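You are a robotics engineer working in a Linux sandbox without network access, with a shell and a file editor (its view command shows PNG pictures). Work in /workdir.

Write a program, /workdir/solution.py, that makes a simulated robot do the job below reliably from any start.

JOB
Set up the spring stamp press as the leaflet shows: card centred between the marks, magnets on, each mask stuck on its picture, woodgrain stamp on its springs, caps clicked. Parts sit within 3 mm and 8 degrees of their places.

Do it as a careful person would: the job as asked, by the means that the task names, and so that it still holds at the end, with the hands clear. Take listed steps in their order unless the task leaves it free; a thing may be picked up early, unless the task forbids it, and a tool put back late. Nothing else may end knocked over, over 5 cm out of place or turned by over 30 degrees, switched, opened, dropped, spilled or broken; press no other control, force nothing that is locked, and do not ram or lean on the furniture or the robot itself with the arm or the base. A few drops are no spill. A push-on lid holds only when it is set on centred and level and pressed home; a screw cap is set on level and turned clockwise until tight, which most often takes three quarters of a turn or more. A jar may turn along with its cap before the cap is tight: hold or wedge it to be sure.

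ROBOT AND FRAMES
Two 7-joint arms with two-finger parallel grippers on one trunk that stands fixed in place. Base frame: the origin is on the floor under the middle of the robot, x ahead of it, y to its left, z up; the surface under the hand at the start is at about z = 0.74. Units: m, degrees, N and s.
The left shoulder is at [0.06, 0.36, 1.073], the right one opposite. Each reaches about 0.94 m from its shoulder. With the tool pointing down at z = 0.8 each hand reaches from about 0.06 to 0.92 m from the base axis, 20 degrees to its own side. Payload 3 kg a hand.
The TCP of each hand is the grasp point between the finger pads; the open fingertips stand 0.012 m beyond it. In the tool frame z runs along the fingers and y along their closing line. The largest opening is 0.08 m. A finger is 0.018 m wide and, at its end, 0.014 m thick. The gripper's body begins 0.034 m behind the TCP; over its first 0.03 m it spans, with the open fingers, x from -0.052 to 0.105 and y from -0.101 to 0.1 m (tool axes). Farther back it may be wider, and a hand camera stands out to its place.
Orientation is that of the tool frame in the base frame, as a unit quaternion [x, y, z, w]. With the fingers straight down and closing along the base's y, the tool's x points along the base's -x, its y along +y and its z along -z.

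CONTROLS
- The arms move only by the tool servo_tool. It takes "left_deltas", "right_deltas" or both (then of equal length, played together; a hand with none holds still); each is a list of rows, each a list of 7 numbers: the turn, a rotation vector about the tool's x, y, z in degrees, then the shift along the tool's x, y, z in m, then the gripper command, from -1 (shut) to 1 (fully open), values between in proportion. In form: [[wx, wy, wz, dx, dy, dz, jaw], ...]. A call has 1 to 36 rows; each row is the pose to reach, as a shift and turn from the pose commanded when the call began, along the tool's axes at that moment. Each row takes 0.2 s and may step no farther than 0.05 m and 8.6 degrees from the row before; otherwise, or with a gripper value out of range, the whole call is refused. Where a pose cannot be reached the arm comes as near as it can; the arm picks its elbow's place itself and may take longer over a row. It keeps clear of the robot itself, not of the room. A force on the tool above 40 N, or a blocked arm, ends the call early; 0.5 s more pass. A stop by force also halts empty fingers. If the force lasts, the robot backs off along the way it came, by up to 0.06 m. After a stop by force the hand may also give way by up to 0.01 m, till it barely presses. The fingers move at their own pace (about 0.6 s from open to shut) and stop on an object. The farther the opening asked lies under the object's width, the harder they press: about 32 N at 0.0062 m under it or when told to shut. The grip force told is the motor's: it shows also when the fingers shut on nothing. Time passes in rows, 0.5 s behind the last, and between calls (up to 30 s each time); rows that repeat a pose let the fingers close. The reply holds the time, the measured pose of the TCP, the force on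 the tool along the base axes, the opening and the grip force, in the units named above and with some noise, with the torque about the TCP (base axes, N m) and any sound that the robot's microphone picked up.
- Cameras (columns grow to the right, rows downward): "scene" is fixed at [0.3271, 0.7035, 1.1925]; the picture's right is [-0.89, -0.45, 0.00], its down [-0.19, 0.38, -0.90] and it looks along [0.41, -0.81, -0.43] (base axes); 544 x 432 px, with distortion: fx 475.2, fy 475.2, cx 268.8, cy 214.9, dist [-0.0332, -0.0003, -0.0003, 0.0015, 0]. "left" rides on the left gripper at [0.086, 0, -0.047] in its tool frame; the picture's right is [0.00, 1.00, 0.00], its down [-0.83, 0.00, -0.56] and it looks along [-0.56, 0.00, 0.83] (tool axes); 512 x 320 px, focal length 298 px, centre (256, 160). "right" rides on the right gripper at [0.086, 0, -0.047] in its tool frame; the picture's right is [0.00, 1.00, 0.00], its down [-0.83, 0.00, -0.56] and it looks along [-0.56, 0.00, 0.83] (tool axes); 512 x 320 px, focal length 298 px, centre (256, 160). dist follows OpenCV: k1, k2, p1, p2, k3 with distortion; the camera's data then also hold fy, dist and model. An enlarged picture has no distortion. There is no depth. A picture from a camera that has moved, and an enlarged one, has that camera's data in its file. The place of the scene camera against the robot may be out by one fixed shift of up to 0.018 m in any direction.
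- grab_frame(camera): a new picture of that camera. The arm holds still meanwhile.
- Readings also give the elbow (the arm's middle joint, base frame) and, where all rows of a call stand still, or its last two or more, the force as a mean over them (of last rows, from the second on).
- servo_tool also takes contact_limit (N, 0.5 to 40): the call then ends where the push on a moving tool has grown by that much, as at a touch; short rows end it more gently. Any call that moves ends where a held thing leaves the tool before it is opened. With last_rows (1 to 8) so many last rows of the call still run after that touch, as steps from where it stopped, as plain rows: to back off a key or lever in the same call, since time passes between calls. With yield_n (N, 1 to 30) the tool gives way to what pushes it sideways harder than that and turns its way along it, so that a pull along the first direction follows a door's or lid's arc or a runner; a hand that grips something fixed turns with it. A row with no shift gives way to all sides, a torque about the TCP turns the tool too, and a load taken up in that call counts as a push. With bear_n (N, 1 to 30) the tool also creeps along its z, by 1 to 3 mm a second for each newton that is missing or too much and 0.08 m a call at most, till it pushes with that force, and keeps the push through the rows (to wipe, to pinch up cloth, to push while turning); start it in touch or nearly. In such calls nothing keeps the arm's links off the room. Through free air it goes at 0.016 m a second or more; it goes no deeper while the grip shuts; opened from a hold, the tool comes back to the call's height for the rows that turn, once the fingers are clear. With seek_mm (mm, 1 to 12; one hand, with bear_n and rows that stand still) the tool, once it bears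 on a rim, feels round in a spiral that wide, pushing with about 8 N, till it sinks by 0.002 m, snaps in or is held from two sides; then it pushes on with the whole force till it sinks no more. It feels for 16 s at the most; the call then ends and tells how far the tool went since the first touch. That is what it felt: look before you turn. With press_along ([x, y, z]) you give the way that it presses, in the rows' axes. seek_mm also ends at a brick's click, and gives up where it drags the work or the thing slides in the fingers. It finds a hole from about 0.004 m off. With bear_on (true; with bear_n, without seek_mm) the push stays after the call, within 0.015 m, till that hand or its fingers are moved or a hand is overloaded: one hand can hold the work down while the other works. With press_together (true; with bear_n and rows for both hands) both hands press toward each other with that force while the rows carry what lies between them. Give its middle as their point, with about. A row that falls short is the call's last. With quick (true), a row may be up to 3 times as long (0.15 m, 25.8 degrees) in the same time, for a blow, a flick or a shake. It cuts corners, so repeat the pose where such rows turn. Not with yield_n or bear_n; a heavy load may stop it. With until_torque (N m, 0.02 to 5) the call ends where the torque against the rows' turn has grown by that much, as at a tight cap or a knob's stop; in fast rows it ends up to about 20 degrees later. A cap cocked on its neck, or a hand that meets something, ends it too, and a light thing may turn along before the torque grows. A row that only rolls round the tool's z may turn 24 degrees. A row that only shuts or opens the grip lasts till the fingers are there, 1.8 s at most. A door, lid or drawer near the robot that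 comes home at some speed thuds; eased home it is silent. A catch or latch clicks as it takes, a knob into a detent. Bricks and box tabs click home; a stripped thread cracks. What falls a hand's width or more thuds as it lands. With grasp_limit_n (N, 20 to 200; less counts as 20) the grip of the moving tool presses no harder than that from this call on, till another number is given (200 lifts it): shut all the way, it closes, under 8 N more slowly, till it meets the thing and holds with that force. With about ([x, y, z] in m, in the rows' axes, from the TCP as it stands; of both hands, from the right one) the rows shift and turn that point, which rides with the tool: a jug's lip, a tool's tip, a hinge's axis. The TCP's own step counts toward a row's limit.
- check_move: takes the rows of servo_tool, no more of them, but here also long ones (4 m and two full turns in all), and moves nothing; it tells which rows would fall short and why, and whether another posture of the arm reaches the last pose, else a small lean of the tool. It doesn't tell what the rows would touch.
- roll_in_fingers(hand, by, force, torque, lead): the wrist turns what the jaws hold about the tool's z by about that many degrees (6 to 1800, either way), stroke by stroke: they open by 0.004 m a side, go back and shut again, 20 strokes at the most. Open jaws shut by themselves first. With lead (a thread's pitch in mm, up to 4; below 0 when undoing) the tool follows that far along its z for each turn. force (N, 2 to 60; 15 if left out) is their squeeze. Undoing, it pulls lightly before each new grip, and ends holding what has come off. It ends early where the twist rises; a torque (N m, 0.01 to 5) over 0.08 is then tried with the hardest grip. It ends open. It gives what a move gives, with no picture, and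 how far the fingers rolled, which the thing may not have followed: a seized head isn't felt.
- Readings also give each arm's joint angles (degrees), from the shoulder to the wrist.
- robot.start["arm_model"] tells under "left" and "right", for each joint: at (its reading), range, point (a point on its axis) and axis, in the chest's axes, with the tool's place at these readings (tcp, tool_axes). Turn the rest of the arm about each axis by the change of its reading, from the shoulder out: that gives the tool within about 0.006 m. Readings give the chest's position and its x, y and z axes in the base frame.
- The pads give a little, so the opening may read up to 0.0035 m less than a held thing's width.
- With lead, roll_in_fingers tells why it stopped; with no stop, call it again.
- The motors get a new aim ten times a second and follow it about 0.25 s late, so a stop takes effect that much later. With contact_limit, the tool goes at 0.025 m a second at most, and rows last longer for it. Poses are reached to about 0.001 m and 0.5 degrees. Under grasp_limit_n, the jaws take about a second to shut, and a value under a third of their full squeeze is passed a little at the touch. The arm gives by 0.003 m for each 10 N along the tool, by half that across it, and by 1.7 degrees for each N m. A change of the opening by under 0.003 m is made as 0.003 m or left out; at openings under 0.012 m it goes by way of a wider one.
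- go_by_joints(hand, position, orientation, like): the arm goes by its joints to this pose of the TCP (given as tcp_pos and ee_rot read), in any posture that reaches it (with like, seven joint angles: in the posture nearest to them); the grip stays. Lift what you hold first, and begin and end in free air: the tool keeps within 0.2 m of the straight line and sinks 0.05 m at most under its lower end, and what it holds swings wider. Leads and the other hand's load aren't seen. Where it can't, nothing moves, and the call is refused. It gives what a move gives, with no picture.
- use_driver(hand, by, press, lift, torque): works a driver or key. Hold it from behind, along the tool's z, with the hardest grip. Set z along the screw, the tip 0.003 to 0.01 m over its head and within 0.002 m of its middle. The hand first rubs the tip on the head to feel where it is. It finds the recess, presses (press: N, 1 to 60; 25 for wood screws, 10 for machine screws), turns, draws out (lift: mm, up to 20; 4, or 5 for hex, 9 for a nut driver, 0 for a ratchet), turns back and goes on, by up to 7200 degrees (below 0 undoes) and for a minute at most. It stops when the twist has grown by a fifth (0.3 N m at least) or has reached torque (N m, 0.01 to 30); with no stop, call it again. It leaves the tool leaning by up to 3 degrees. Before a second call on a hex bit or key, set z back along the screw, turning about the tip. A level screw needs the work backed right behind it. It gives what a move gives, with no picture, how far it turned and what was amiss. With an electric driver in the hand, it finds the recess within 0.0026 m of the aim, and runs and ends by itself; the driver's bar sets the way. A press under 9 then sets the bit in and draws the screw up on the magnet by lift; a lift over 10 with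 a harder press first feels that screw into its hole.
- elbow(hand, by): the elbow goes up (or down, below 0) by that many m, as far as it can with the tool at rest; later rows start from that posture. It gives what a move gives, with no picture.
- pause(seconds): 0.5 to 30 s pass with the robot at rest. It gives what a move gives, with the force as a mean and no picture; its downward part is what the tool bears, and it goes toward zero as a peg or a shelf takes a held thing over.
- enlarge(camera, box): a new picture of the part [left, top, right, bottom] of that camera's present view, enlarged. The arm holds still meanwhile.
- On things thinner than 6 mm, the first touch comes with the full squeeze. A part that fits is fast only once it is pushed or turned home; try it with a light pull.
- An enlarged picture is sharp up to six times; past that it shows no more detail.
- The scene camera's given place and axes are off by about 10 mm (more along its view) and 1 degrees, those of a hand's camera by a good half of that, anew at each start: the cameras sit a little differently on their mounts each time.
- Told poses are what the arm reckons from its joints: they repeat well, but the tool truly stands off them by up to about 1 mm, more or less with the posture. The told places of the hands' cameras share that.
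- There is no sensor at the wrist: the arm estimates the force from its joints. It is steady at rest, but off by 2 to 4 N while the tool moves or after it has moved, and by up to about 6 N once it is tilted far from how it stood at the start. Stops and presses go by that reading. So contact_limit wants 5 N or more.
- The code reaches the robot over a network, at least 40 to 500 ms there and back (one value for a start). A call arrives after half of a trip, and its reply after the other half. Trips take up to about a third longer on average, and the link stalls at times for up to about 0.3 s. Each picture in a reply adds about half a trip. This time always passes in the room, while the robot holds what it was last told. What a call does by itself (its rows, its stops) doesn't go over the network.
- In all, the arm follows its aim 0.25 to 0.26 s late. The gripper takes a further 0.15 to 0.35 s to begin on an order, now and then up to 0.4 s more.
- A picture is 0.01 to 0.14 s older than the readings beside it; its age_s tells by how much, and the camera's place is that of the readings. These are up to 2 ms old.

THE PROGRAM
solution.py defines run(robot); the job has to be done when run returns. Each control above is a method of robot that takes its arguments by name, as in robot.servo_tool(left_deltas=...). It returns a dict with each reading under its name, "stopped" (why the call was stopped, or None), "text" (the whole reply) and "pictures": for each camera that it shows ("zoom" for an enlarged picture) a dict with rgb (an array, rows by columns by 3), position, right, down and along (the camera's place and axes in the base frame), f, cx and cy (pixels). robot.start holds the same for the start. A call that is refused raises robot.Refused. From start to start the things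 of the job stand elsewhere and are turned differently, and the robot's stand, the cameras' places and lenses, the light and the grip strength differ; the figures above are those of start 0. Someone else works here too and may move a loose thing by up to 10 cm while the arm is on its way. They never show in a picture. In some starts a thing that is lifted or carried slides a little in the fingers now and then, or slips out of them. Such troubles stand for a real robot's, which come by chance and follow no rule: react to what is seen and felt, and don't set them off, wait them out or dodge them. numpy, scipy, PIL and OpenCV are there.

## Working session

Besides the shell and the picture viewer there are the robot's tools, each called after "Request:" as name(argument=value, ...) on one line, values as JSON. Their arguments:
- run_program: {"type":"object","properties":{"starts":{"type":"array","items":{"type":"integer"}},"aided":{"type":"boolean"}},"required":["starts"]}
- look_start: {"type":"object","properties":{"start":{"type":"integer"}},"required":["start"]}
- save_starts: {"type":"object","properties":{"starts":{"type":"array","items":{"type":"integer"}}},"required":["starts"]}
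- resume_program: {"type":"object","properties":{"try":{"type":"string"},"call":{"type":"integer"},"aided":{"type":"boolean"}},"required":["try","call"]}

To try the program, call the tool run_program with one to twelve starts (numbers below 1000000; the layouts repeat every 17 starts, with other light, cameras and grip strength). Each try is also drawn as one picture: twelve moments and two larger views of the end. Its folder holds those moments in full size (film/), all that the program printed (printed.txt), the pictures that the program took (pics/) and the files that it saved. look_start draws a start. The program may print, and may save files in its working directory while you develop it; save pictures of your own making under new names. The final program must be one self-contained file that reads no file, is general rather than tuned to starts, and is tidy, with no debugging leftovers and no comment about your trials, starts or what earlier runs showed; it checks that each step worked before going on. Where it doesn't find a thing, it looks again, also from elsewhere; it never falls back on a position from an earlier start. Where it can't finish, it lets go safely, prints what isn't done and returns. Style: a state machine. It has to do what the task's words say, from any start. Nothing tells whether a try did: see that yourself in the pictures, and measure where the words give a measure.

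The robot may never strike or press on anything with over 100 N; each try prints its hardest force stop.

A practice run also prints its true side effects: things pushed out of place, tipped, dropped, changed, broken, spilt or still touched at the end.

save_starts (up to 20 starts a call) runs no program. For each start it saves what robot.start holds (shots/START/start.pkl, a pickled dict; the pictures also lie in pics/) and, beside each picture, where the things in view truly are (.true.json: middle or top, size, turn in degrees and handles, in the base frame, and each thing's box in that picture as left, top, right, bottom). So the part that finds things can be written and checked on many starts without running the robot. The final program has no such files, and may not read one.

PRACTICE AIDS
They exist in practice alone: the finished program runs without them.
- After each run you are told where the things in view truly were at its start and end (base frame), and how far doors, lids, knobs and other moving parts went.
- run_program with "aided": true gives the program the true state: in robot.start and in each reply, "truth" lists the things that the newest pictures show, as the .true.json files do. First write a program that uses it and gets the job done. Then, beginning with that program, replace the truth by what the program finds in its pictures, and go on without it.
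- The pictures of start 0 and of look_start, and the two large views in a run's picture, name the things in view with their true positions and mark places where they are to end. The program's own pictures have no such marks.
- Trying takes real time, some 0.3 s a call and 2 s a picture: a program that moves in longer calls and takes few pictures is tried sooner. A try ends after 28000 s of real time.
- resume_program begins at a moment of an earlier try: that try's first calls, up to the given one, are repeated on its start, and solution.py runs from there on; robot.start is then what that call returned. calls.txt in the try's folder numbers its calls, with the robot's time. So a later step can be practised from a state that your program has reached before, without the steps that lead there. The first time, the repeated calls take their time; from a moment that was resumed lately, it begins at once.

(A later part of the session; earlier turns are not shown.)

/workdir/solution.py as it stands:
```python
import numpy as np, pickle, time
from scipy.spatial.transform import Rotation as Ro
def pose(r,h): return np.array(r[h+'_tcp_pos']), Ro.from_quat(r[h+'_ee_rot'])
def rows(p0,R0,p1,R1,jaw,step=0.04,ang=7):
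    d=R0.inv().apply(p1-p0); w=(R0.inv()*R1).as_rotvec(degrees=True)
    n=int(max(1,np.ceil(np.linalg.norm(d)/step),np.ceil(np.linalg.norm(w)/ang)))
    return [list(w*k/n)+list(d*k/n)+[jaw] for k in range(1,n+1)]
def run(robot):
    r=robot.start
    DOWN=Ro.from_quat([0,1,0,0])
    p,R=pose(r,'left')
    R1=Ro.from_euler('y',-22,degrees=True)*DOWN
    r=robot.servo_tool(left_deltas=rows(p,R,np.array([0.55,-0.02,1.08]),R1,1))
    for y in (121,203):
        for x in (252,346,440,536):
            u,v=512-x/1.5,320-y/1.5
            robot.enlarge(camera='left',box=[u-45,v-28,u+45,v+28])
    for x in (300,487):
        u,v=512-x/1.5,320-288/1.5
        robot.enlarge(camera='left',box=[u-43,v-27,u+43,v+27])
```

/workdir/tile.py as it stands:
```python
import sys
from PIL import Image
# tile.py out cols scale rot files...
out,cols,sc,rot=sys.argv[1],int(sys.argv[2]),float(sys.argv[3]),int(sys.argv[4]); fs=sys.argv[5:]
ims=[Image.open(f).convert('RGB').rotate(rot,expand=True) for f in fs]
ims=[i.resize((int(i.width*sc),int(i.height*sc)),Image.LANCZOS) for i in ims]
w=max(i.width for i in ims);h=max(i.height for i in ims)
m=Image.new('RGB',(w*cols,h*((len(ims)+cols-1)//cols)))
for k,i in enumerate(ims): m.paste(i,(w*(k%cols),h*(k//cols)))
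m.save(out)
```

```bash
cd /workdir && cat > lib0.py <<'E'
import numpy as np, pickle, time
from scipy.spatial.transform import Rotation as Ro
np.set_printoptions(precision=4,suppress=True,linewidth=200)
DOWN=Ro.from_quat([0,1,0,0])
CAM_P=np.array([0.086,0,-0.047]); CAM_AL=np.array([-0.5622,0,0.827])
def ori(yaw=0,tilt=0,roll=0):
    # tilt>0: fingers point away from the camera side
    return Ro.from_euler('z',yaw,degrees=True)*Ro.from_euler('y',-tilt,degrees=True)*Ro.from_euler('x',roll,degrees=True)*DOWN
class Bot:
    def __init__(s,robot):
        s.robot=robot; s.r=robot.start; s.jaw={'left':1,'right':1}; s.truth={}; s.note(robot.start); s.n=0
    def note(s,r):
        if 'left_tcp_pos' in r: s.r=r
        if r.get('truth'): s.truth=r['truth']
        return r
    def pose(s,h): return np.array(s.r[h+'_tcp_pos']), Ro.from_quat(s.r[h+'_ee_rot'])
    def path(s,h,wps,step=0.04,ang=7,**kw):
        p0,R0=s.pose(h); rows=[]; p,R=p0,R0
        for wp in wps:
            p1,R1=np.array(wp[0],float),wp[1]; jaw=wp[2] if len(wp)>2 else s.jaw[h]; s.jaw[h]=jaw
            w=(R.inv()*R1).as_rotvec()
            n=int(max(1,np.ceil(np.linalg.norm(p1-p)/step),np.ceil(np.degrees(np.linalg.norm(w))/ang)))
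            for k in range(1,n+1):
                rows.append((p+(p1-p)*k/n,R*Ro.from_rotvec(w*k/n),jaw))
            p,R=p1,R1
        while rows:
            part,rows=rows[:24],rows[24:]
            d=[[float(x) for x in list((R0.inv()*R).as_rotvec(degrees=True))+list(R0.inv().apply(p-p0))+[j]] for p,R,j in part]
            r=s.note(s.robot.servo_tool(**{h+'_deltas':d},**kw))
            if r['stopped']: print('STOP',r['stopped']); return r
            p0,R0=part[-1][:2]
        return r
    def go(s,h,p,R,fix=True,**kw):
        r=s.path(h,[(p,R)],**kw)
        if fix and not r['stopped']:
            e=np.linalg.norm(s.pose(h)[0]-p)
            if e>0.003: print('short',h,e,r['text'][-300:])
            elif e>0.0004: r=s.path(h,[(p,R)])
        return r
    def grip(s,h,w,**kw):
        s.jaw[h]=float(np.clip(w/0.04-1,-1,1))
        return s.note(s.robot.servo_tool(**{h+'_deltas':[[0,0,0,0,0,0,s.jaw[h]]]},**kw))
    def look_from(s,h,target,dist,R):
        cam=np.array(target)-R.apply(CAM_AL)*dist
        s.go(h,cam-R.apply(CAM_P),R,fix=False); s.note(s.robot.pause(seconds=0.5))
    def shot(s,h,tag=''):
        r=s.note(s.robot.grab_frame(camera=h)); s.n+=1; print('pic',s.n,h,tag); s.last=r['pictures'][h]; return s.last
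    def zoom(s,h,pt,k,tag='',c=None):
        c=c or s.last; d=np.array(pt)-c['position']; z=d@c['along']; u=c['cx']+c['f']*(d@c['right'])/z; v=c['cy']+c['f']*(d@c['down'])/z
        H,W=c['rgb'].shape[:2]; w,hh=W/2/k,H/2/k; u=np.clip(u,w,W-w); v=np.clip(v,hh,H-hh)
        r=s.note(s.robot.enlarge(camera=h,box=[float(u-w),float(v-hh),float(u+w),float(v+hh)])); s.n+=1; print('pic',s.n,h,'zoom',tag); return r['pictures']['zoom']
E
cat > e1.py <<'E'
def run(robot):
    b=Bot(robot)
    print(type(robot.start.get('truth')), str(robot.start.get('truth'))[:600])
    PARK={'left':[0.40,0.42,1.05],'right':[0.40,-0.45,1.05]}
    C=np.array([0.566,-0.064,0.755])
    b.go('right',PARK['right'],DOWN)
    for h,sg in (('left',1),('right',-1)):
        b.go(h,[0.5,sg*0.1,1.0],DOWN)
        for yaw,tilt,dist in ((0,0,.33),(0,-30,.28),(-sg*70,-5,.3),(sg*70,-10,.3),(sg*140,-20,.3),(sg*70,-30,.26),(0,-15,.24)):
            b.look_from(h,C,dist,ori(yaw,tilt)); b.shot(h,f'cal {yaw} {tilt}')
            if tilt==-30 and yaw==0:
                a=np.radians(-84);X=np.array([np.cos(a),np.sin(a),0]);Y=np.array([-np.sin(a),np.cos(a),0])
                if h=='left':
                    for sx,sy in ((1,1),(1,-1),(-1,1),(-1,-1)): b.zoom(h,C+X*sx*.06+Y*sy*.07,4,'mark')
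            if tilt==-5:
                for sy in (1,-1): b.zoom(h,C+Y*sy*.1+[0,0,.025],3,'post')
        b.go(h,[0.5,sg*0.1,1.0],DOWN)
        if h=='left':
            b.look_from(h,[0.522,0.169,0.765],.2,ori(0,-30)); b.shot(h,'card')
            for dx in (-.04,0,.04): b.zoom(h,[0.522+dx,0.169,0.765],2.6,'card')
            b.look_from(h,[0.69,0.14,0.747],.2,ori(0,-25)); b.shot(h,'masks')
            for p in ([0.706,0.092],[0.722,0.187],[0.71,0.14],[0.661,0.174],[0.657,0.1]): b.zoom(h,p+[.75],4,'mask')
        else:
            b.look_from(h,[0.57,-0.35,0.755],.22,ori(0,5)); b.shot(h,'parts')
            for p in ([0.629,-0.338],[0.617,-0.378],[0.506,-0.327],[0.561,-0.325],[0.578,-0.38]): b.zoom(h,p+[.758],5,'part')
            b.look_from(h,[0.448,-0.3,0.755],.24,ori(0,-15)); b.shot(h,'bar')
            for dy in (-.1,0,.1): b.zoom(h,[0.448,-0.3+dy,0.755],4,'bar')
        b.go(h,PARK[h],DOWN)
E
cat lib0.py e1.py > solution.py
```

```text
(no output)
```

Request:
run_program(starts=[6], aided=true)

```text
start 6: the program ran to its end; ended at 99 s after 92 calls; force stops 0; side effects: none; picture: runs/005_start6/film.png
truly, at the start (base frame, m): spring stamp press middle [0.566, -0.064, 0.773], turned -84.0 degrees; stamped card panel middle [0.522, 0.169, 0.764], turned -94.0 degrees; blue maple mask middle [0.706, 0.092, 0.756], turned -117.0 degrees; blue birch mask middle [0.722, 0.187, 0.756], turned -72.0 degrees; blue beech mask middle [0.71, 0.14, 0.756], turned -87.0 degrees; blue large acorn mask middle [0.661, 0.174, 0.756], turned -112.0 degrees; blue small acorn mask middle [0.657, 0.1, 0.755], turned 130.0 degrees; woodgrain stamp bar middle [0.448, -0.3, 0.762], turned 7.0 degrees; coil spring middle [0.629, -0.338, 0.764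], turned 71.0 degrees; red knob magnet middle [0.506, -0.327, 0.758], turned -89.0 degrees; coil spring middle [0.617, -0.378, 0.764], turned -89.0 degrees; red knob magnet middle [0.507, -0.381, 0.758], turned -89.0 degrees; yellow post cap middle [0.561, -0.325, 0.757], turned -89.0 degrees; yellow post cap middle [0.578, -0.38, 0.757], turned 168.0 degrees; stamp rest middle [0.574, -0.227, 0.75], turned -89.0 degrees; green beech leaf cut-out middle [0.675, 0.292, 0.787], turned -90.0 degrees
truly, at the end (base frame, m): spring stamp press middle [0.566, -0.064, 0.773], turned -84.0 degrees; stamped card panel middle [0.522, 0.169, 0.764], turned -94.0 degrees; blue maple mask middle [0.706, 0.092, 0.756], turned -117.0 degrees; blue birch mask middle [0.722, 0.187, 0.756], turned -72.0 degrees; blue beech mask middle [0.71, 0.14, 0.756], turned -87.0 degrees; blue large acorn mask middle [0.661, 0.174, 0.756], turned -112.0 degrees; blue small acorn mask middle [0.657, 0.1, 0.755], turned 130.0 degrees; woodgrain stamp bar middle [0.448, -0.3, 0.762], turned 7.0 degrees; coil spring middle [0.629, -0.338, 0.764], turned 71.0 degrees; red knob magnet middle [0.506, -0.327, 0.758], turned -89.0 degrees; coil spring middle [0.617, -0.378, 0.764], turned -89.0 degrees; red knob magnet middle [0.507, -0.381, 0.758], turned -89.0 degrees; yellow post cap middle [0.561, -0.325, 0.757], turned -89.0 degrees; yellow post cap middle [0.578, -0.38, 0.757], turned 168.0 degrees; acorn cut-out middle [0.535, 0.368, 0.769], turned -90.0 degrees; toadstool cut-out middle [0.605, 0.368, 0.771], turned -90.0 degrees
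<class 'list'> [{'name': 'spring stamp press', 'centre': [0.566, -0.064, 0.773], 'size': [0.17, 0.236, 0.066], 'yaw': -84.0, 'tilt': 0, 'foot_top_z': [0.74, 0.806]}, {'name': 'stamped card panel', 'centre': [0.522, 0.169, 0.764], 'size': [0.108, 0.14, 0.001], 'yaw': -94.0, 'tilt': 0, 'foot_top_z': [0.764, 0.765]}, {'name': 'blue maple mask', 'centre': [0.706, 0.092, 0.756], 'size': [0.047, 0.04, 0.017], 'yaw': -117.0, 'tilt': 0, 'foot_top_z': [0.747, 0.764]}, {'name': 'blue birch mask', 'centre': [0.722, 0.187, 0.756], 'size': [0.033, 0.034, 0.017], 'yaw': -72.0, 'tilt': 0, 'foot_top_z': [0.747, 0.764]}, {'n
pic 1 left cal 0 0
pic 2 left cal 0 -30
pic 3 left zoom mark
pic 4 left zoom mark
pic 5 left zoom mark
pic 6 left zoom mark
pic 7 left cal -70 -5
pic 8 left zoom post
pic 9 left zoom post
pic 10 left cal 70 -10
pic 11 left cal 140 -20
pic 12 left cal 70 -30
pic 13 left cal 0 -15
pic 14 left card
pic 15 left zoom card
pic 16 left zoom card
pic 17 left zoom card
pic 18 left masks
pic 19 left zoom mask
pic 20 left zoom mask
pic 21 left zoom mask
pic 22 left zoom mask
pic 23 left zoom mask
pic 24 right cal 0 0
pic 25 right cal 0 -30
pic 26 right cal 70 -5
pic 27 right zoom post
pic 28 right zoom post
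pic 29 right cal -70 -10
pic 30 right cal -140 -20
pic 31 right cal -70 -30
pic 32 right cal 0 -15
pic 33 right parts
pic 34 right zoom part
pic 35 right zoom part
pic 36 right zoom part
pic 37 right zoom part
pic 38 right zoom part
pic 39 right bar
pic 40 right zoom bar
pic 41 right zoom bar
pic 42 right zoom bar
```

```bash
cd /workdir; d=$(ls -d runs/*|tail -1); cat $d/printed.txt | cut -c1-700 | tr '\n' ';'; ls $d/pics | grep png | tr '\n' ' '
```

```text
<class 'list'> [{'name': 'spring stamp press', 'centre': [0.566, -0.064, 0.773], 'size': [0.17, 0.236, 0.066], 'yaw': -84.0, 'tilt': 0, 'foot_top_z': [0.74, 0.806]}, {'name': 'stamped card panel', 'centre': [0.522, 0.169, 0.764], 'size': [0.108, 0.14, 0.001], 'yaw': -94.0, 'tilt': 0, 'foot_top_z': [0.764, 0.765]}, {'name': 'blue maple mask', 'centre': [0.706, 0.092, 0.756], 'size': [0.047, 0.04, 0.017], 'yaw': -117.0, 'tilt': 0, 'foot_top_z': [0.747, 0.764]}, {'name': 'blue birch mask', 'centre': [0.722, 0.187, 0.756], 'size': [0.033, 0.034, 0.017], 'yaw': -72.0, 'tilt': 0, 'foot_top_z': [0.747, 0.764]}, {'n;pic 1 left cal 0 0;pic 2 left cal 0 -30;pic 3 left zoom mark;pic 4 left zoom mark;pic 5 left zoom mark;pic 6 left zoom mark;pic 7 left cal -70 -5;pic 8 left zoom post;pic 9 left zoom post;pic 10 left cal 70 -10;pic 11 left cal 140 -20;pic 12 left cal 70 -30;pic 13 left cal 0 -15;pic 14 left card;pic 15 left zoom card;pic 16 left zoom card;pic 17 left zoom card;pic 18 left masks;pic 19 left zoom mask;pic 20 left zoom mask;pic 21 left zoom mask;pic 22 left zoom mask;pic 23 left zoom mask;pic 24 right cal 0 0;pic 25 right cal 0 -30;pic 26 right cal 70 -5;pic 27 right zoom post;pic 28 right zoom post;pic 29 right cal -70 -10;pic 30 right cal -140 -20;pic 31 right cal -70 -30;pic 32 right cal 0 -15;pic 33 right parts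;pic 34 right zoom part;pic 35 right zoom part;pic 36 right zoom part;pic 37 right zoom part;pic 38 right zoom part;pic 39 right bar;pic 40 right zoom bar;pic 41 right zoom bar;pic 42 right zoom bar;000_left.png 000_right.png 000_scene.png 008_left.png 012_left.png 013_zoom.png 014_zoom.png 015_zoom.png 016_zoom.png 020_left.png 021_zoom.png 022_zoom.png 026_left.png 030_left.png 033_left.png 037_left.png 043_left.png 044_zoom.png 045_zoom.png 046_zoom.png 050_left.png 051_zoom.png 052_zoom.png 053_zoom.png 054_zoom.png 055_zoom.png 064_right.png 068_right.png 071_right.png 072_zoom.png 073_zoom.png 078_right.png 081_right.png 085_right.png 089_right.png 095_right.png 096_zoom.png 097_zoom.png 098_zoom.png 099_zoom.png 100_zoom.png 103_right.png 104_zoom.png 105_zoom.png 106_zoom.png 
```

```bash
cd /workdir && P=runs/005_start6/pics; python3 tile.py v/a.png 3 1 180 $P/{008,012,020,026,030,033,037}_left.png $P/{013,014,015,021,022}_zoom.png; python3 tile.py v/b.png 3 1 180 $P/043_left.png $P/04{4,5,6}_zoom.png $P/050_left.png $P/05{1,2,3,4,5}_zoom.png;  python3 tile.py v/c.png 3 1 180 $P/095_right.png $P/{096,097,098,099,100}_zoom.png $P/103_right.png $P/10{4,5,6}_zoom.png $P/07{2,3}_zoom.png
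```

```text
(no output)
```

View /workdir/v/a.png

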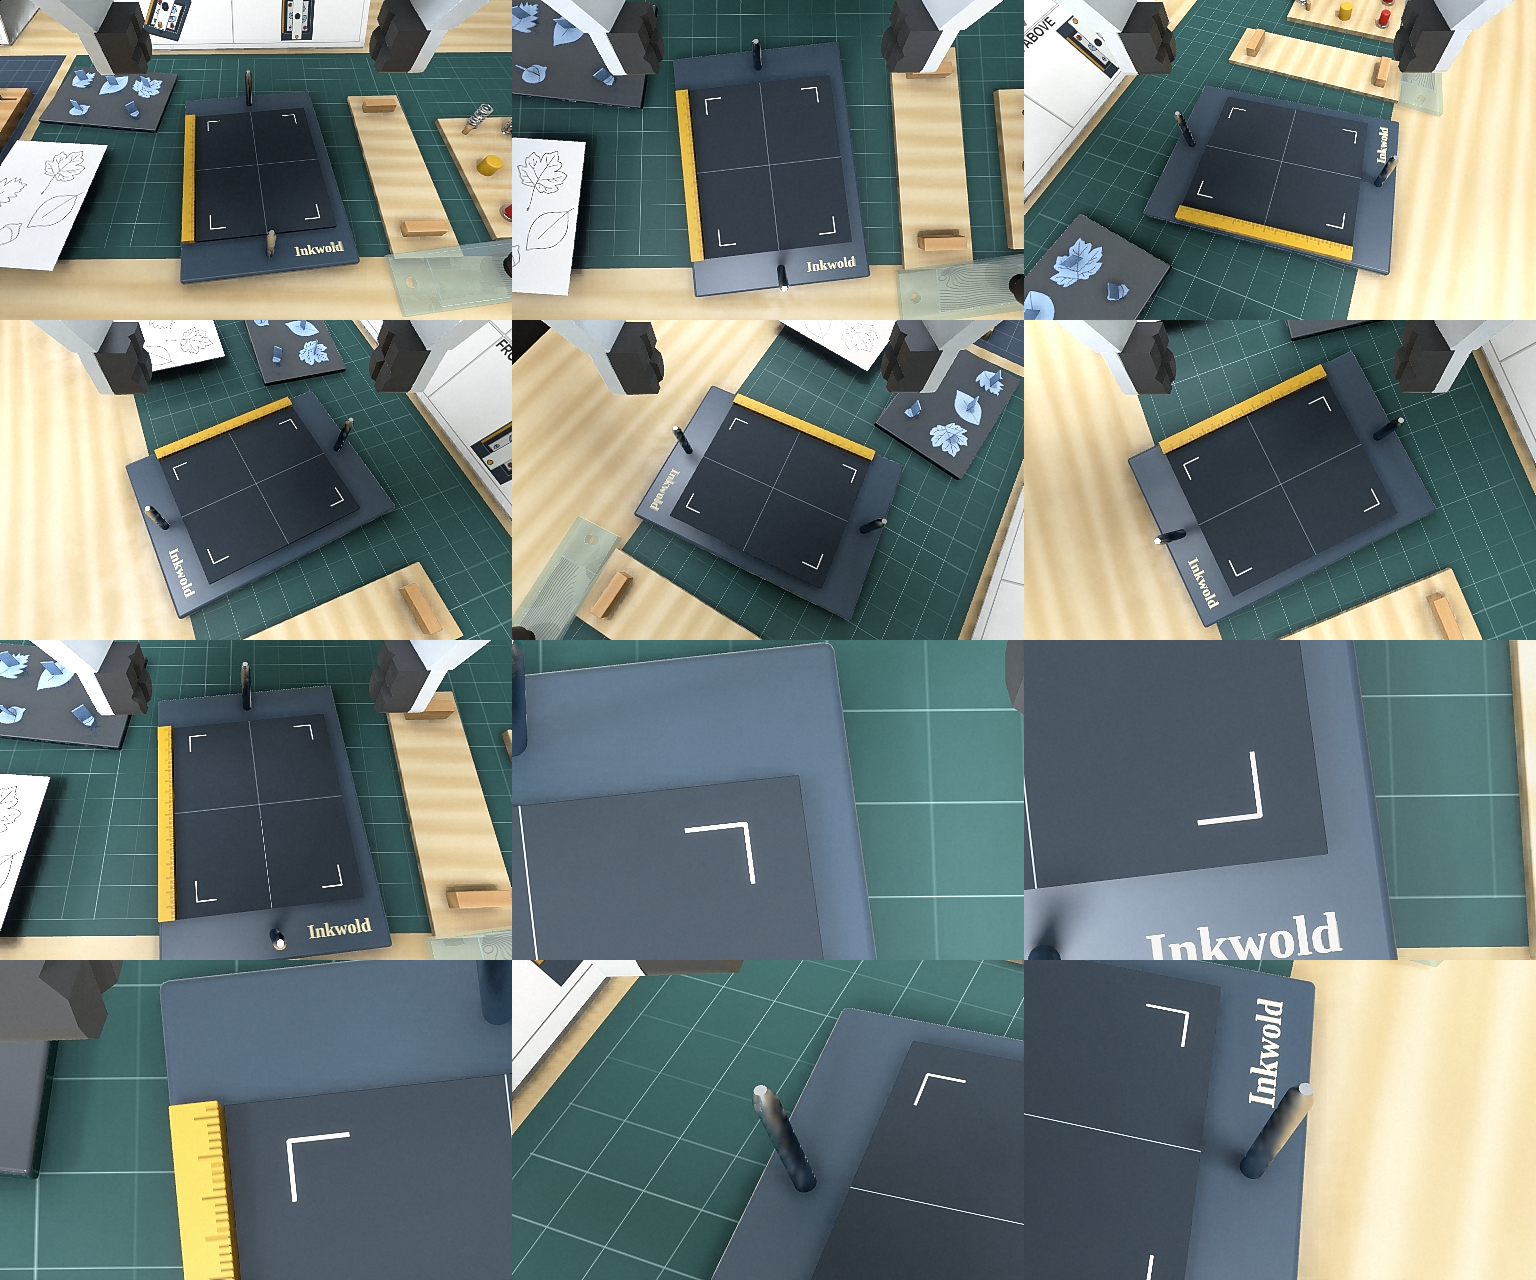

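View /workdir/v/b.png

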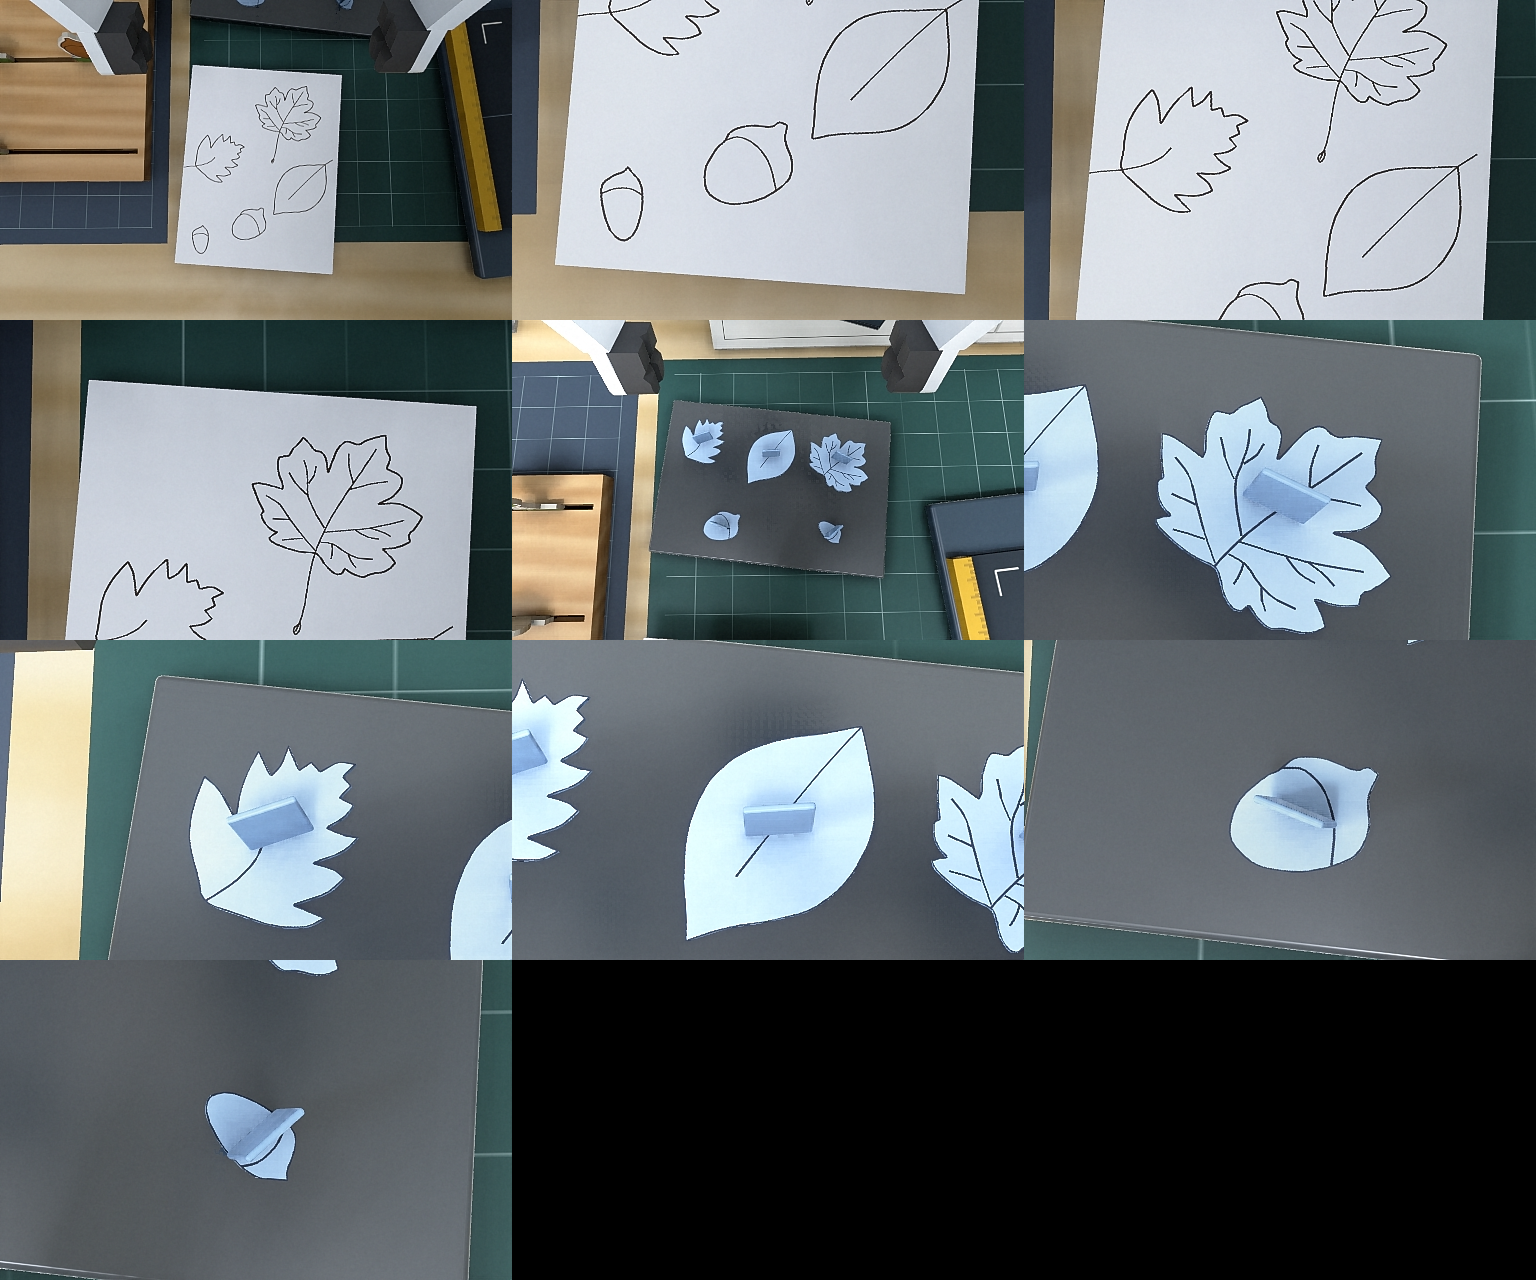

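View /workdir/v/c.png

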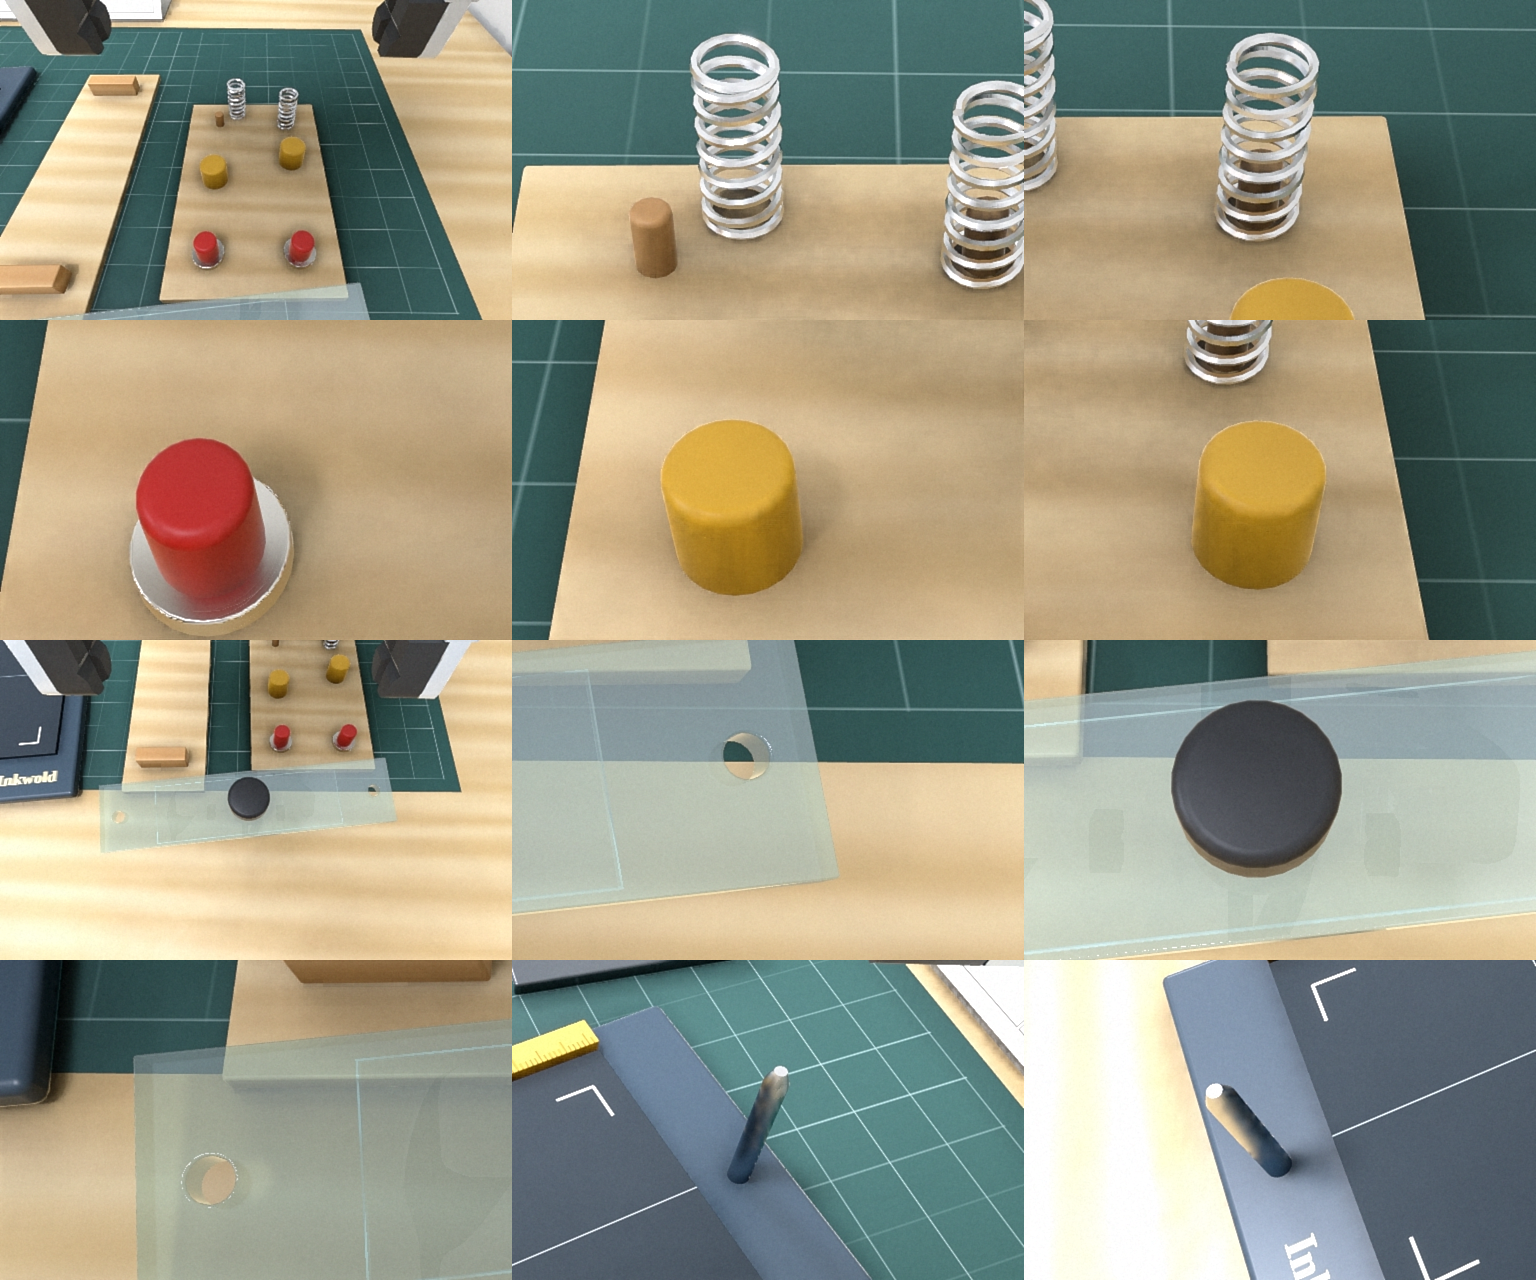

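```bash
cd /workdir && cat > dev.py <<'E'
import numpy as np, json, cv2, glob, pickle
from PIL import Image
from scipy.spatial.transform import Rotation as Ro
from scipy.optimize import least_squares
from scipy import ndimage as ndi
np.set_printoptions(precision=4,suppress=True,linewidth=200)
def load(f):
    f=f.replace('.png','').replace('.json','')
    d=json.load(open(f+'.json')); d={k:(np.array(v) if isinstance(v,list) else v) for k,v in d.items()}
    d['rgb']=np.array(Image.open(f+'.png').convert('RGB')); return d
class Cam:
    def __init__(s,pic,m=np.zeros(6)):
        R=Ro.from_matrix(np.c_[pic['right'],pic['down'],pic['along']]).as_matrix()
        s.p=pic['position']+R@m[:3]; s.R=R@Ro.from_rotvec(m[3:6]).as_matrix(); s.f=pic['f']*(1+(m[6] if len(m)>6 else 0)); s.c=np.array([pic['cx'],pic['cy']])-0.5; s.rgb=pic['rgb']
    def px(s,P):
        q=(np.asarray(P)-s.p)@s.R; return q[...,:2]/q[...,2:]*s.f+s.c
    def ray(s,uv):
        q=(np.asarray(uv,float)-s.c)/s.f; return np.concatenate([q,np.ones_like(q[...,:1])],-1)@s.R.T
    def onz(s,uv,z):
        d=s.ray(uv); return s.p+d*((z-s.p[2])/d[...,2:])
    def rect(s,o,X,Y,w,h,res):
        u,v=np.meshgrid((np.arange(w)-(w-1)/2)*res,-(np.arange(h)-(h-1)/2)*res)
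        m=s.px(o+u[...,None]*X+v[...,None]*Y).astype(np.float32)
        return cv2.remap(s.rgb,m[...,0],m[...,1],cv2.INTER_CUBIC)
def axes(yaw):
    a=np.radians(yaw); return np.array([np.cos(a),np.sin(a),0]),np.array([-np.sin(a),np.cos(a),0])
def samp(img,uv): return ndi.map_coordinates(img,[uv[...,1],uv[...,0]],order=1,mode='nearest')
E
cat > m1.py <<'E'
from dev import *
P='runs/005_start6/pics/'
sets={'left':['008_left','012_left','020_left','026_left','030_left','033_left','037_left','013_zoom','014_zoom','015_zoom','016_zoom'],'right':['064_right','068_right','071_right','078_right','081_right','085_right','089_right']}
pics={h:[load(P+f) for f in fs] for h,fs in sets.items()}
# params: press x y z yaw, a, b (mark centre lines)
def segs(g):
    a,b=g; S=[]
    for sx in (1,-1):
        for sy in (1,-1):
            S+= [((sx*a,sy*(b-.003)),(sx*a,sy*(b-.011))),((sx*(a-.003),sy*b),(sx*(a-.011),sy*b))]
    S+=[((0,.02),(0,.06)),((0,-.02),(0,-.06)),((.02,0),(.06,0)),((-.02,0),(-.06,0))]
    return np.array(S)
def world(pp,L):
    X,Y=axes(pp[3]); return pp[:3]+L[...,:1]*X+L[...,1:]*Y
def meas(cam,pp,g,rng):
    G=cam.rgb.astype(float).min(2); out=[]
    S=world(pp,segs(g))
    for i,(A,B) in enumerate(S):
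        a,b=cam.px(A),cam.px(B); t=(b-a)/np.linalg.norm(b-a); n=np.array([-t[1],t[0]]); sc=np.linalg.norm(b-a)/np.linalg.norm(B-A)
        for f0,f1 in ((0,.5),(.5,1)):
            pts=a+(b-a)*np.linspace(f0,f1,8)[:,None]; o=np.arange(-rng*sc,rng*sc,.25)
            uv=pts[:,None]+o[None,:,None]*n
            if uv.min()<0 or uv[...,0].max()>511 or uv[...,1].max()>319: continue
            pr=samp(G,uv).mean(0); pr-=np.median(pr); k=pr.argmax()
            if pr[k]<25: continue
            lab,_=ndi.label(pr>.3*pr[k]); w=(lab==lab[k])*(pr-.3*pr[k])
            out.append((i,pts.mean(0)+n*(w@o)/w.sum()))
    return out
def res(cam,pp,g,M):
    S=cam.px(world(pp,segs(g))); i=[m[0] for m in M]; q=np.array([m[1] for m in M]); a,b=S[i,0],S[i,1]; t=b-a; t/=np.linalg.norm(t,axis=1)[:,None]
    return ((q-a)[:,0]*t[:,1]-(q-a)[:,1]*t[:,0])*297.6/cam.f
out={}
for h in pics:
    x=np.r_[0.566,-0.064,0.754,-84,.055,.071,np.zeros(6)]
    for rng in (.009,.005,.003,.003):
        Ms=[meas(Cam(p,x[6:]),x[:4],x[4:6],rng) for p in pics[h]]
        f=lambda x:np.concatenate([res(Cam(p,x[6:]),x[:4],x[4:6],M) for p,M in zip(pics[h],Ms)])
        r=least_squares(f,x,loss='soft_l1',f_scale=.3,x_scale='jac'); x=r.x
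    print(h,x[:6]*[1e3,1e3,1e3,1,1e3,1e3],x[6:9]*1e3,np.degrees(x[9:]),'rms',np.sqrt(np.mean(r.fun**2)),len(r.fun))
    print([round(float(np.sqrt(np.mean(res(Cam(p,x[6:]),x[:4],x[4:6],M)**2))),2) for p,M in zip(pics[h],Ms)])
    for p,M in list(zip(pics[h],Ms))[:7]:
        rr=least_squares(lambda y:res(Cam(p,x[6:]),y,x[4:6],M),x[:4],x_scale='jac'); print('  ',(rr.x-x[:4])*[1e3,1e3,1e3,1],np.sqrt(np.mean(rr.fun**2)).round(3))
    out[h]=x
    r=least_squares(f,np.r_[x,0],loss='soft_l1',f_scale=.3,x_scale='jac');x=r.x; print(' freef',x[:6]*[1e3,1e3,1e3,1,1e3,1e3],x[6:9]*1e3,np.degrees(x[9:12]),x[12],np.sqrt(np.mean(r.fun**2)))
pickle.dump(out,open('cal6.pkl','wb'))
E
python3 m1.py
```

```text
left [565.0763 -63.8634 755.4559 -84.2279  55.0722  71.1484] [ 2.5079  2.4378 -9.1554] [-0.2417 -0.1434  0.6015] rms 0.10194101664586964 184
[0.13, 0.09, 0.1, 0.1, 0.08, 0.1, 0.12, 0.04, 0.03, 0.06, 0.02]
   [ 0.2081 -0.0947 -0.3691 -0.0166] 0.109
   [ 0.0259  0.069  -0.0179  0.0051] 0.077
   [ 0.0409 -0.0328 -0.1992  0.0011] 0.085
   [0.0105 0.0276 0.1543 0.0028] 0.076
   [-0.0096 -0.0701  0.2013  0.009 ] 0.073
   [-0.0362 -0.0287  0.2253  0.0135] 0.084
   [ 0.0331 -0.0653 -0.1747 -0.0268] 0.095
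 freef [565.0719 -63.8616 755.4311 -84.2226  54.9199  70.9503] [ 2.5074  2.4181 -9.2007] [-0.2428 -0.1438  0.5962] 0.003062514700087683 0.10175800794050639
right [565.4784 -64.5217 754.9997 -85.0213  55.2193  71.3376] [-2.8468  2.7777  7.4404] [ 0.2405 -0.5862  0.4263] rms 0.22199777036850893 163
[0.14, 0.2, 0.21, 0.33, 0.3, 0.15, 0.12]
   [ 0.0265 -0.0523  0.0058 -0.0939] 0.116
   [-0.1322  0.1674 -0.0395  0.0578] 0.105
   [ 0.162  -0.0503  0.351  -0.0102] 0.103
   [-0.2943  0.1579 -0.3478 -0.0107] 0.083
   [ 0.2105 -0.3361  0.0144 -0.0323] 0.077
   [-0.0436 -0.136  -0.0808  0.0332] 0.086
   [ 0.0391 -0.0315  0.0558 -0.0143] 0.102
 freef [565.4583 -64.5145 754.8211 -85.0192  54.1019  69.8936] [-2.7482  2.5454  7.6799] [ 0.2033 -0.5847  0.4253] 0.02072595470880931 0.21239771329539356
```

```bash
cd /workdir && cat > m2.py <<'E'
from dev import *
P='runs/005_start6/pics/'; cal=pickle.load(open('cal6.pkl','rb'))
def grid(im,res,step=.01):
    im=im.copy(); h,w=im.shape[:2]
    for k in range(-30,31):
        for (a,b) in (((w-1)/2+k*step/res,None),(None,(h-1)/2+k*step/res)):
            c=(255,0,0) if k==0 else (255,0,255)
            if a is not None: cv2.line(im,(int(round(a)),0),(int(round(a)),12),c,1); cv2.line(im,(int(round(a)),h//2-5),(int(round(a)),h//2+5),c,1)
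            else: cv2.line(im,(0,int(round(b))),(12,int(round(b))),c,1); cv2.line(im,(w//2-5,int(round(b))),(w//2+5,int(round(b))),c,1)
    return im
x=cal['left']; X,Y=axes(x[3]); o=x[:3]; Z=np.array([0,0,1.])
ims=[]
c=Cam(load(P+'012_left'),x[6:]); ims.append(grid(c.rect(o,X,Y,400,520,.0005),.0005))
# side planes through the posts
for f,sy in (('021_zoom',1),('022_zoom',-1)):
    c=Cam(load(P+f),x[6:]); q=o+Y*sy*.1; d=q-c.p; d[2]=0; d/=np.linalg.norm(d); side=np.cross(d,Z)
    ims.append(grid(c.rect(q+Z*.02,side,Z,260,520,.00015),.00015,.005))
x=cal['right']; 
for f,q in (('097_zoom',[.617,-.378,.748]),('098_zoom',[.506,-.327,.748])):
    c=Cam(load(P+f),x[6:]); q=np.array(q); d=q-c.p; d[2]=0; d/=np.linalg.norm(d); side=np.cross(d,Z)
    ims.append(grid(c.rect(q+Z*.015,side,Z,300,520,.0001),.0001,.005))
Image.fromarray(np.hstack(ims)).save('v/a.png')
# triangulate post tips
def tri(obs):
    A=np.zeros((3,3));b=np.zeros(3)
    for c,uv in obs:
        d=c.ray(uv);d/=np.linalg.norm(d);M=np.eye(3)-np.outer(d,d);A+=M;b+=M@c.p
    return np.linalg.solve(A,b)
E
python3 m2.py
```

```text
(no output)
```

View /workdir/v/a.png

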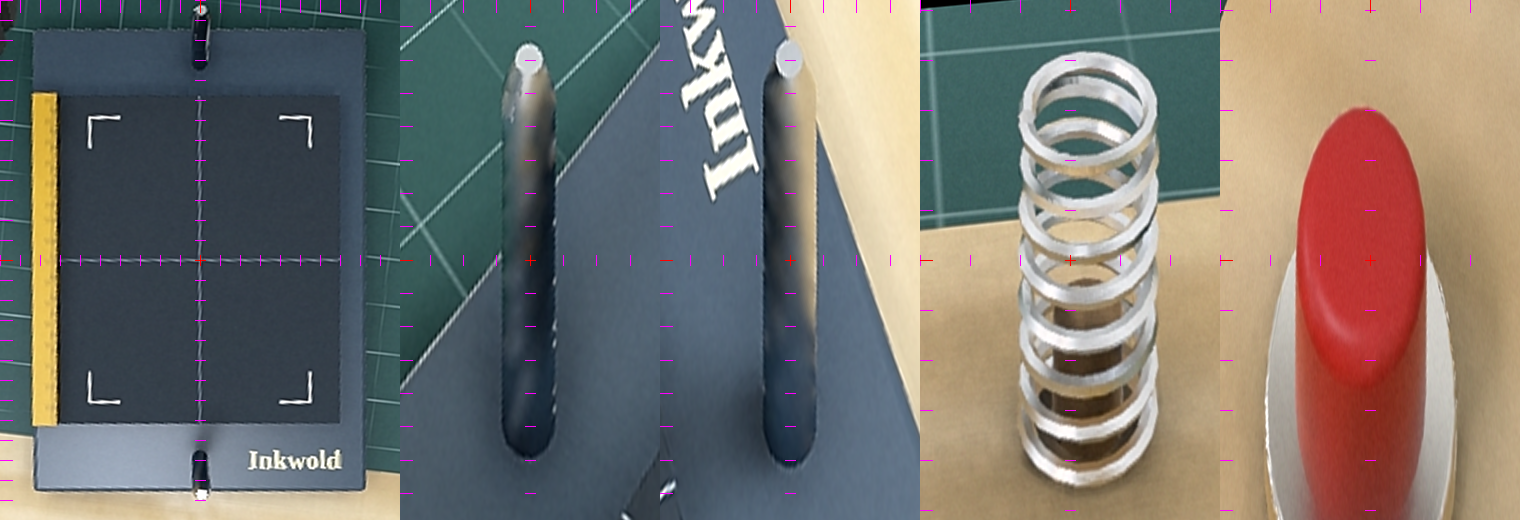

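```bash
cd /workdir && cat > m3.py <<'E'
from dev import *
P='runs/005_start6/pics/'; cal=pickle.load(open('cal6.pkl','rb')); m=cal['left'][6:]
cams=[Cam(load(P+f),m) for f in ('043_left','044_zoom','045_zoom','046_zoom')]
def edges(c,x,rng):
    X,Y=axes(x[3]); G=c.rgb.astype(float).min(2); out=[]
    for i,(n,t,a,b) in enumerate(((X,Y,x[4],x[5]),(-X,Y,x[4],x[5]),(Y,X,x[5],x[4]),(-Y,X,x[5],x[4]))):
        for s in np.linspace(-.9,.9,19):
            o=np.arange(-rng,rng,.00005); uv=c.px(x[:3]+t*s*b+n*(a+o[:,None]))
            if uv.min()<0 or uv[:,0].max()>511 or uv[:,1].max()>319: continue
            g=-np.gradient(ndi.gaussian_filter1d(samp(G,uv),4)); out.append((i,uv[g.argmax()]))
    return out
def res(c,x,M):
    X,Y=axes(x[3]); q=c.onz(np.array([a[1] for a in M]),x[2])-x[:3]; i=[a[0] for a in M]
    return ((q*np.array([X,-X,Y,-Y])[i]).sum(1)-np.array([x[4],x[4],x[5],x[5]])[i])*1e3
x=np.array([.522,.169,.765,-94,.054,.07])
for rng in (.004,.0015):
    Ms=[edges(c,x,rng) for c in cams]
    full=lambda y:np.r_[y,.054,.07]
    r=least_squares(lambda y:np.concatenate([res(c,full(y),M) for c,M in zip(cams,Ms)]),x[:4],loss='soft_l1',f_scale=.1,x_scale='jac'); x=full(r.x); print(x,np.sqrt(np.mean(r.fun**2)))
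X,Y=axes(x[3]); res_=.0001
acc=np.zeros((1400,1080));w=np.zeros_like(acc)
for c in cams[1:]:
    im=c.rect(x[:3],X,Y,1080,1400,res_).astype(float).mean(2); ok=ndi.binary_erosion(im>5,iterations=15,border_value=1); im/=np.median(im[ok]); acc+=im*ok;w+=ok
card=acc/np.maximum(w,1e-3); np.save('card.npy',card)
ims=[]
T={'maple':([0.706,0.092],-117,'051'),'birch':([0.722,0.187],-72,'052'),'beech':([0.71,0.14],-87,'053'),'large':([0.661,0.174],-112,'054'),'small':([0.657,0.1],130,'055')}
from scipy.signal import fftconvolve
ink=np.clip(1-card,0,1); ink[:10]=ink[-10:]=0; ink[:,:10]=ink[:,-10:]=0; inkb=ndi.gaussian_filter(ink,2)
vis=np.dstack([np.clip(card*220,0,255).astype(np.uint8)]*3).copy(); D={}
for n,(p,yaw,f) in T.items():
    c=Cam(load(P+f+'_zoom'),m); best=None
    for z in (.7475,.748,.7485,.749):
      for dy in np.arange(-1.5,1.6,.5):
        X,Y=axes(yaw+dy); im=c.rect(np.r_[p,z],X,Y,561,561,res_)
        b=ndi.gaussian_filter(im[...,2].astype(float),1)>180; b=ndi.binary_closing(b,iterations=4); lab,_=ndi.label(b); b=ndi.binary_fill_holes(lab==lab[280,280])
        e=(b&~ndi.binary_erosion(b)).astype(float); s=fftconvolve(inkb,e[::-1,::-1],'same')/e.sum(); k=np.unravel_index(s.argmax(),s.shape)
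        if best is None or s.max()>best[0]: best=(s.max(),z,dy,k,im,b)
    s,z,dy,k,im,b=best; print(n,round(s,3),z,dy,'origin on card mm',(k[1]-539.5)*.1,-(k[0]-699.5)*.1)
    cs=cv2.findContours(b.astype(np.uint8),cv2.RETR_EXTERNAL,cv2.CHAIN_APPROX_NONE)[0][0][:,0]-280+k[::-1]
    cv2.polylines(vis,[cs.astype(np.int32)],True,(255,0,0),1)
    X,Y=axes(yaw+dy); D[n]=dict(c=c,o=np.r_[p,z],yaw=yaw+dy,k=k,cs=cs)
    ims.append(im)
pickle.dump(D,open('masks.pkl','wb'))
Image.fromarray(np.hstack([cv2.resize(vis,None,fx=.8,fy=.8,interpolation=cv2.INTER_AREA)[:1120],cv2.resize(np.vstack([np.hstack(ims[:2]),np.hstack(ims[2:4]),np.hstack([ims[4]]*2)]),(746,1120))])).save('v/a.png')
E
python3 m3.py
```

```text
[  0.5221   0.1684   0.7646 -94.4774   0.054    0.07  ] 0.11545730349751208
[  0.5221   0.1684   0.7646 -94.469    0.054    0.07  ] 0.11721344658487594
maple 0.989 0.7475 -0.5 origin on card mm 17.05 40.75
birch 0.958 0.7475 -1.0 origin on card mm -28.85 4.55
beech 0.912 0.7475 -1.0 origin on card mm 28.75 -13.350000000000001
large 0.902 0.749 -1.5 origin on card mm -5.15 -40.150000000000006
small 0.812 0.749 0.0 origin on card mm 11.850000000000001 42.550000000000004
```

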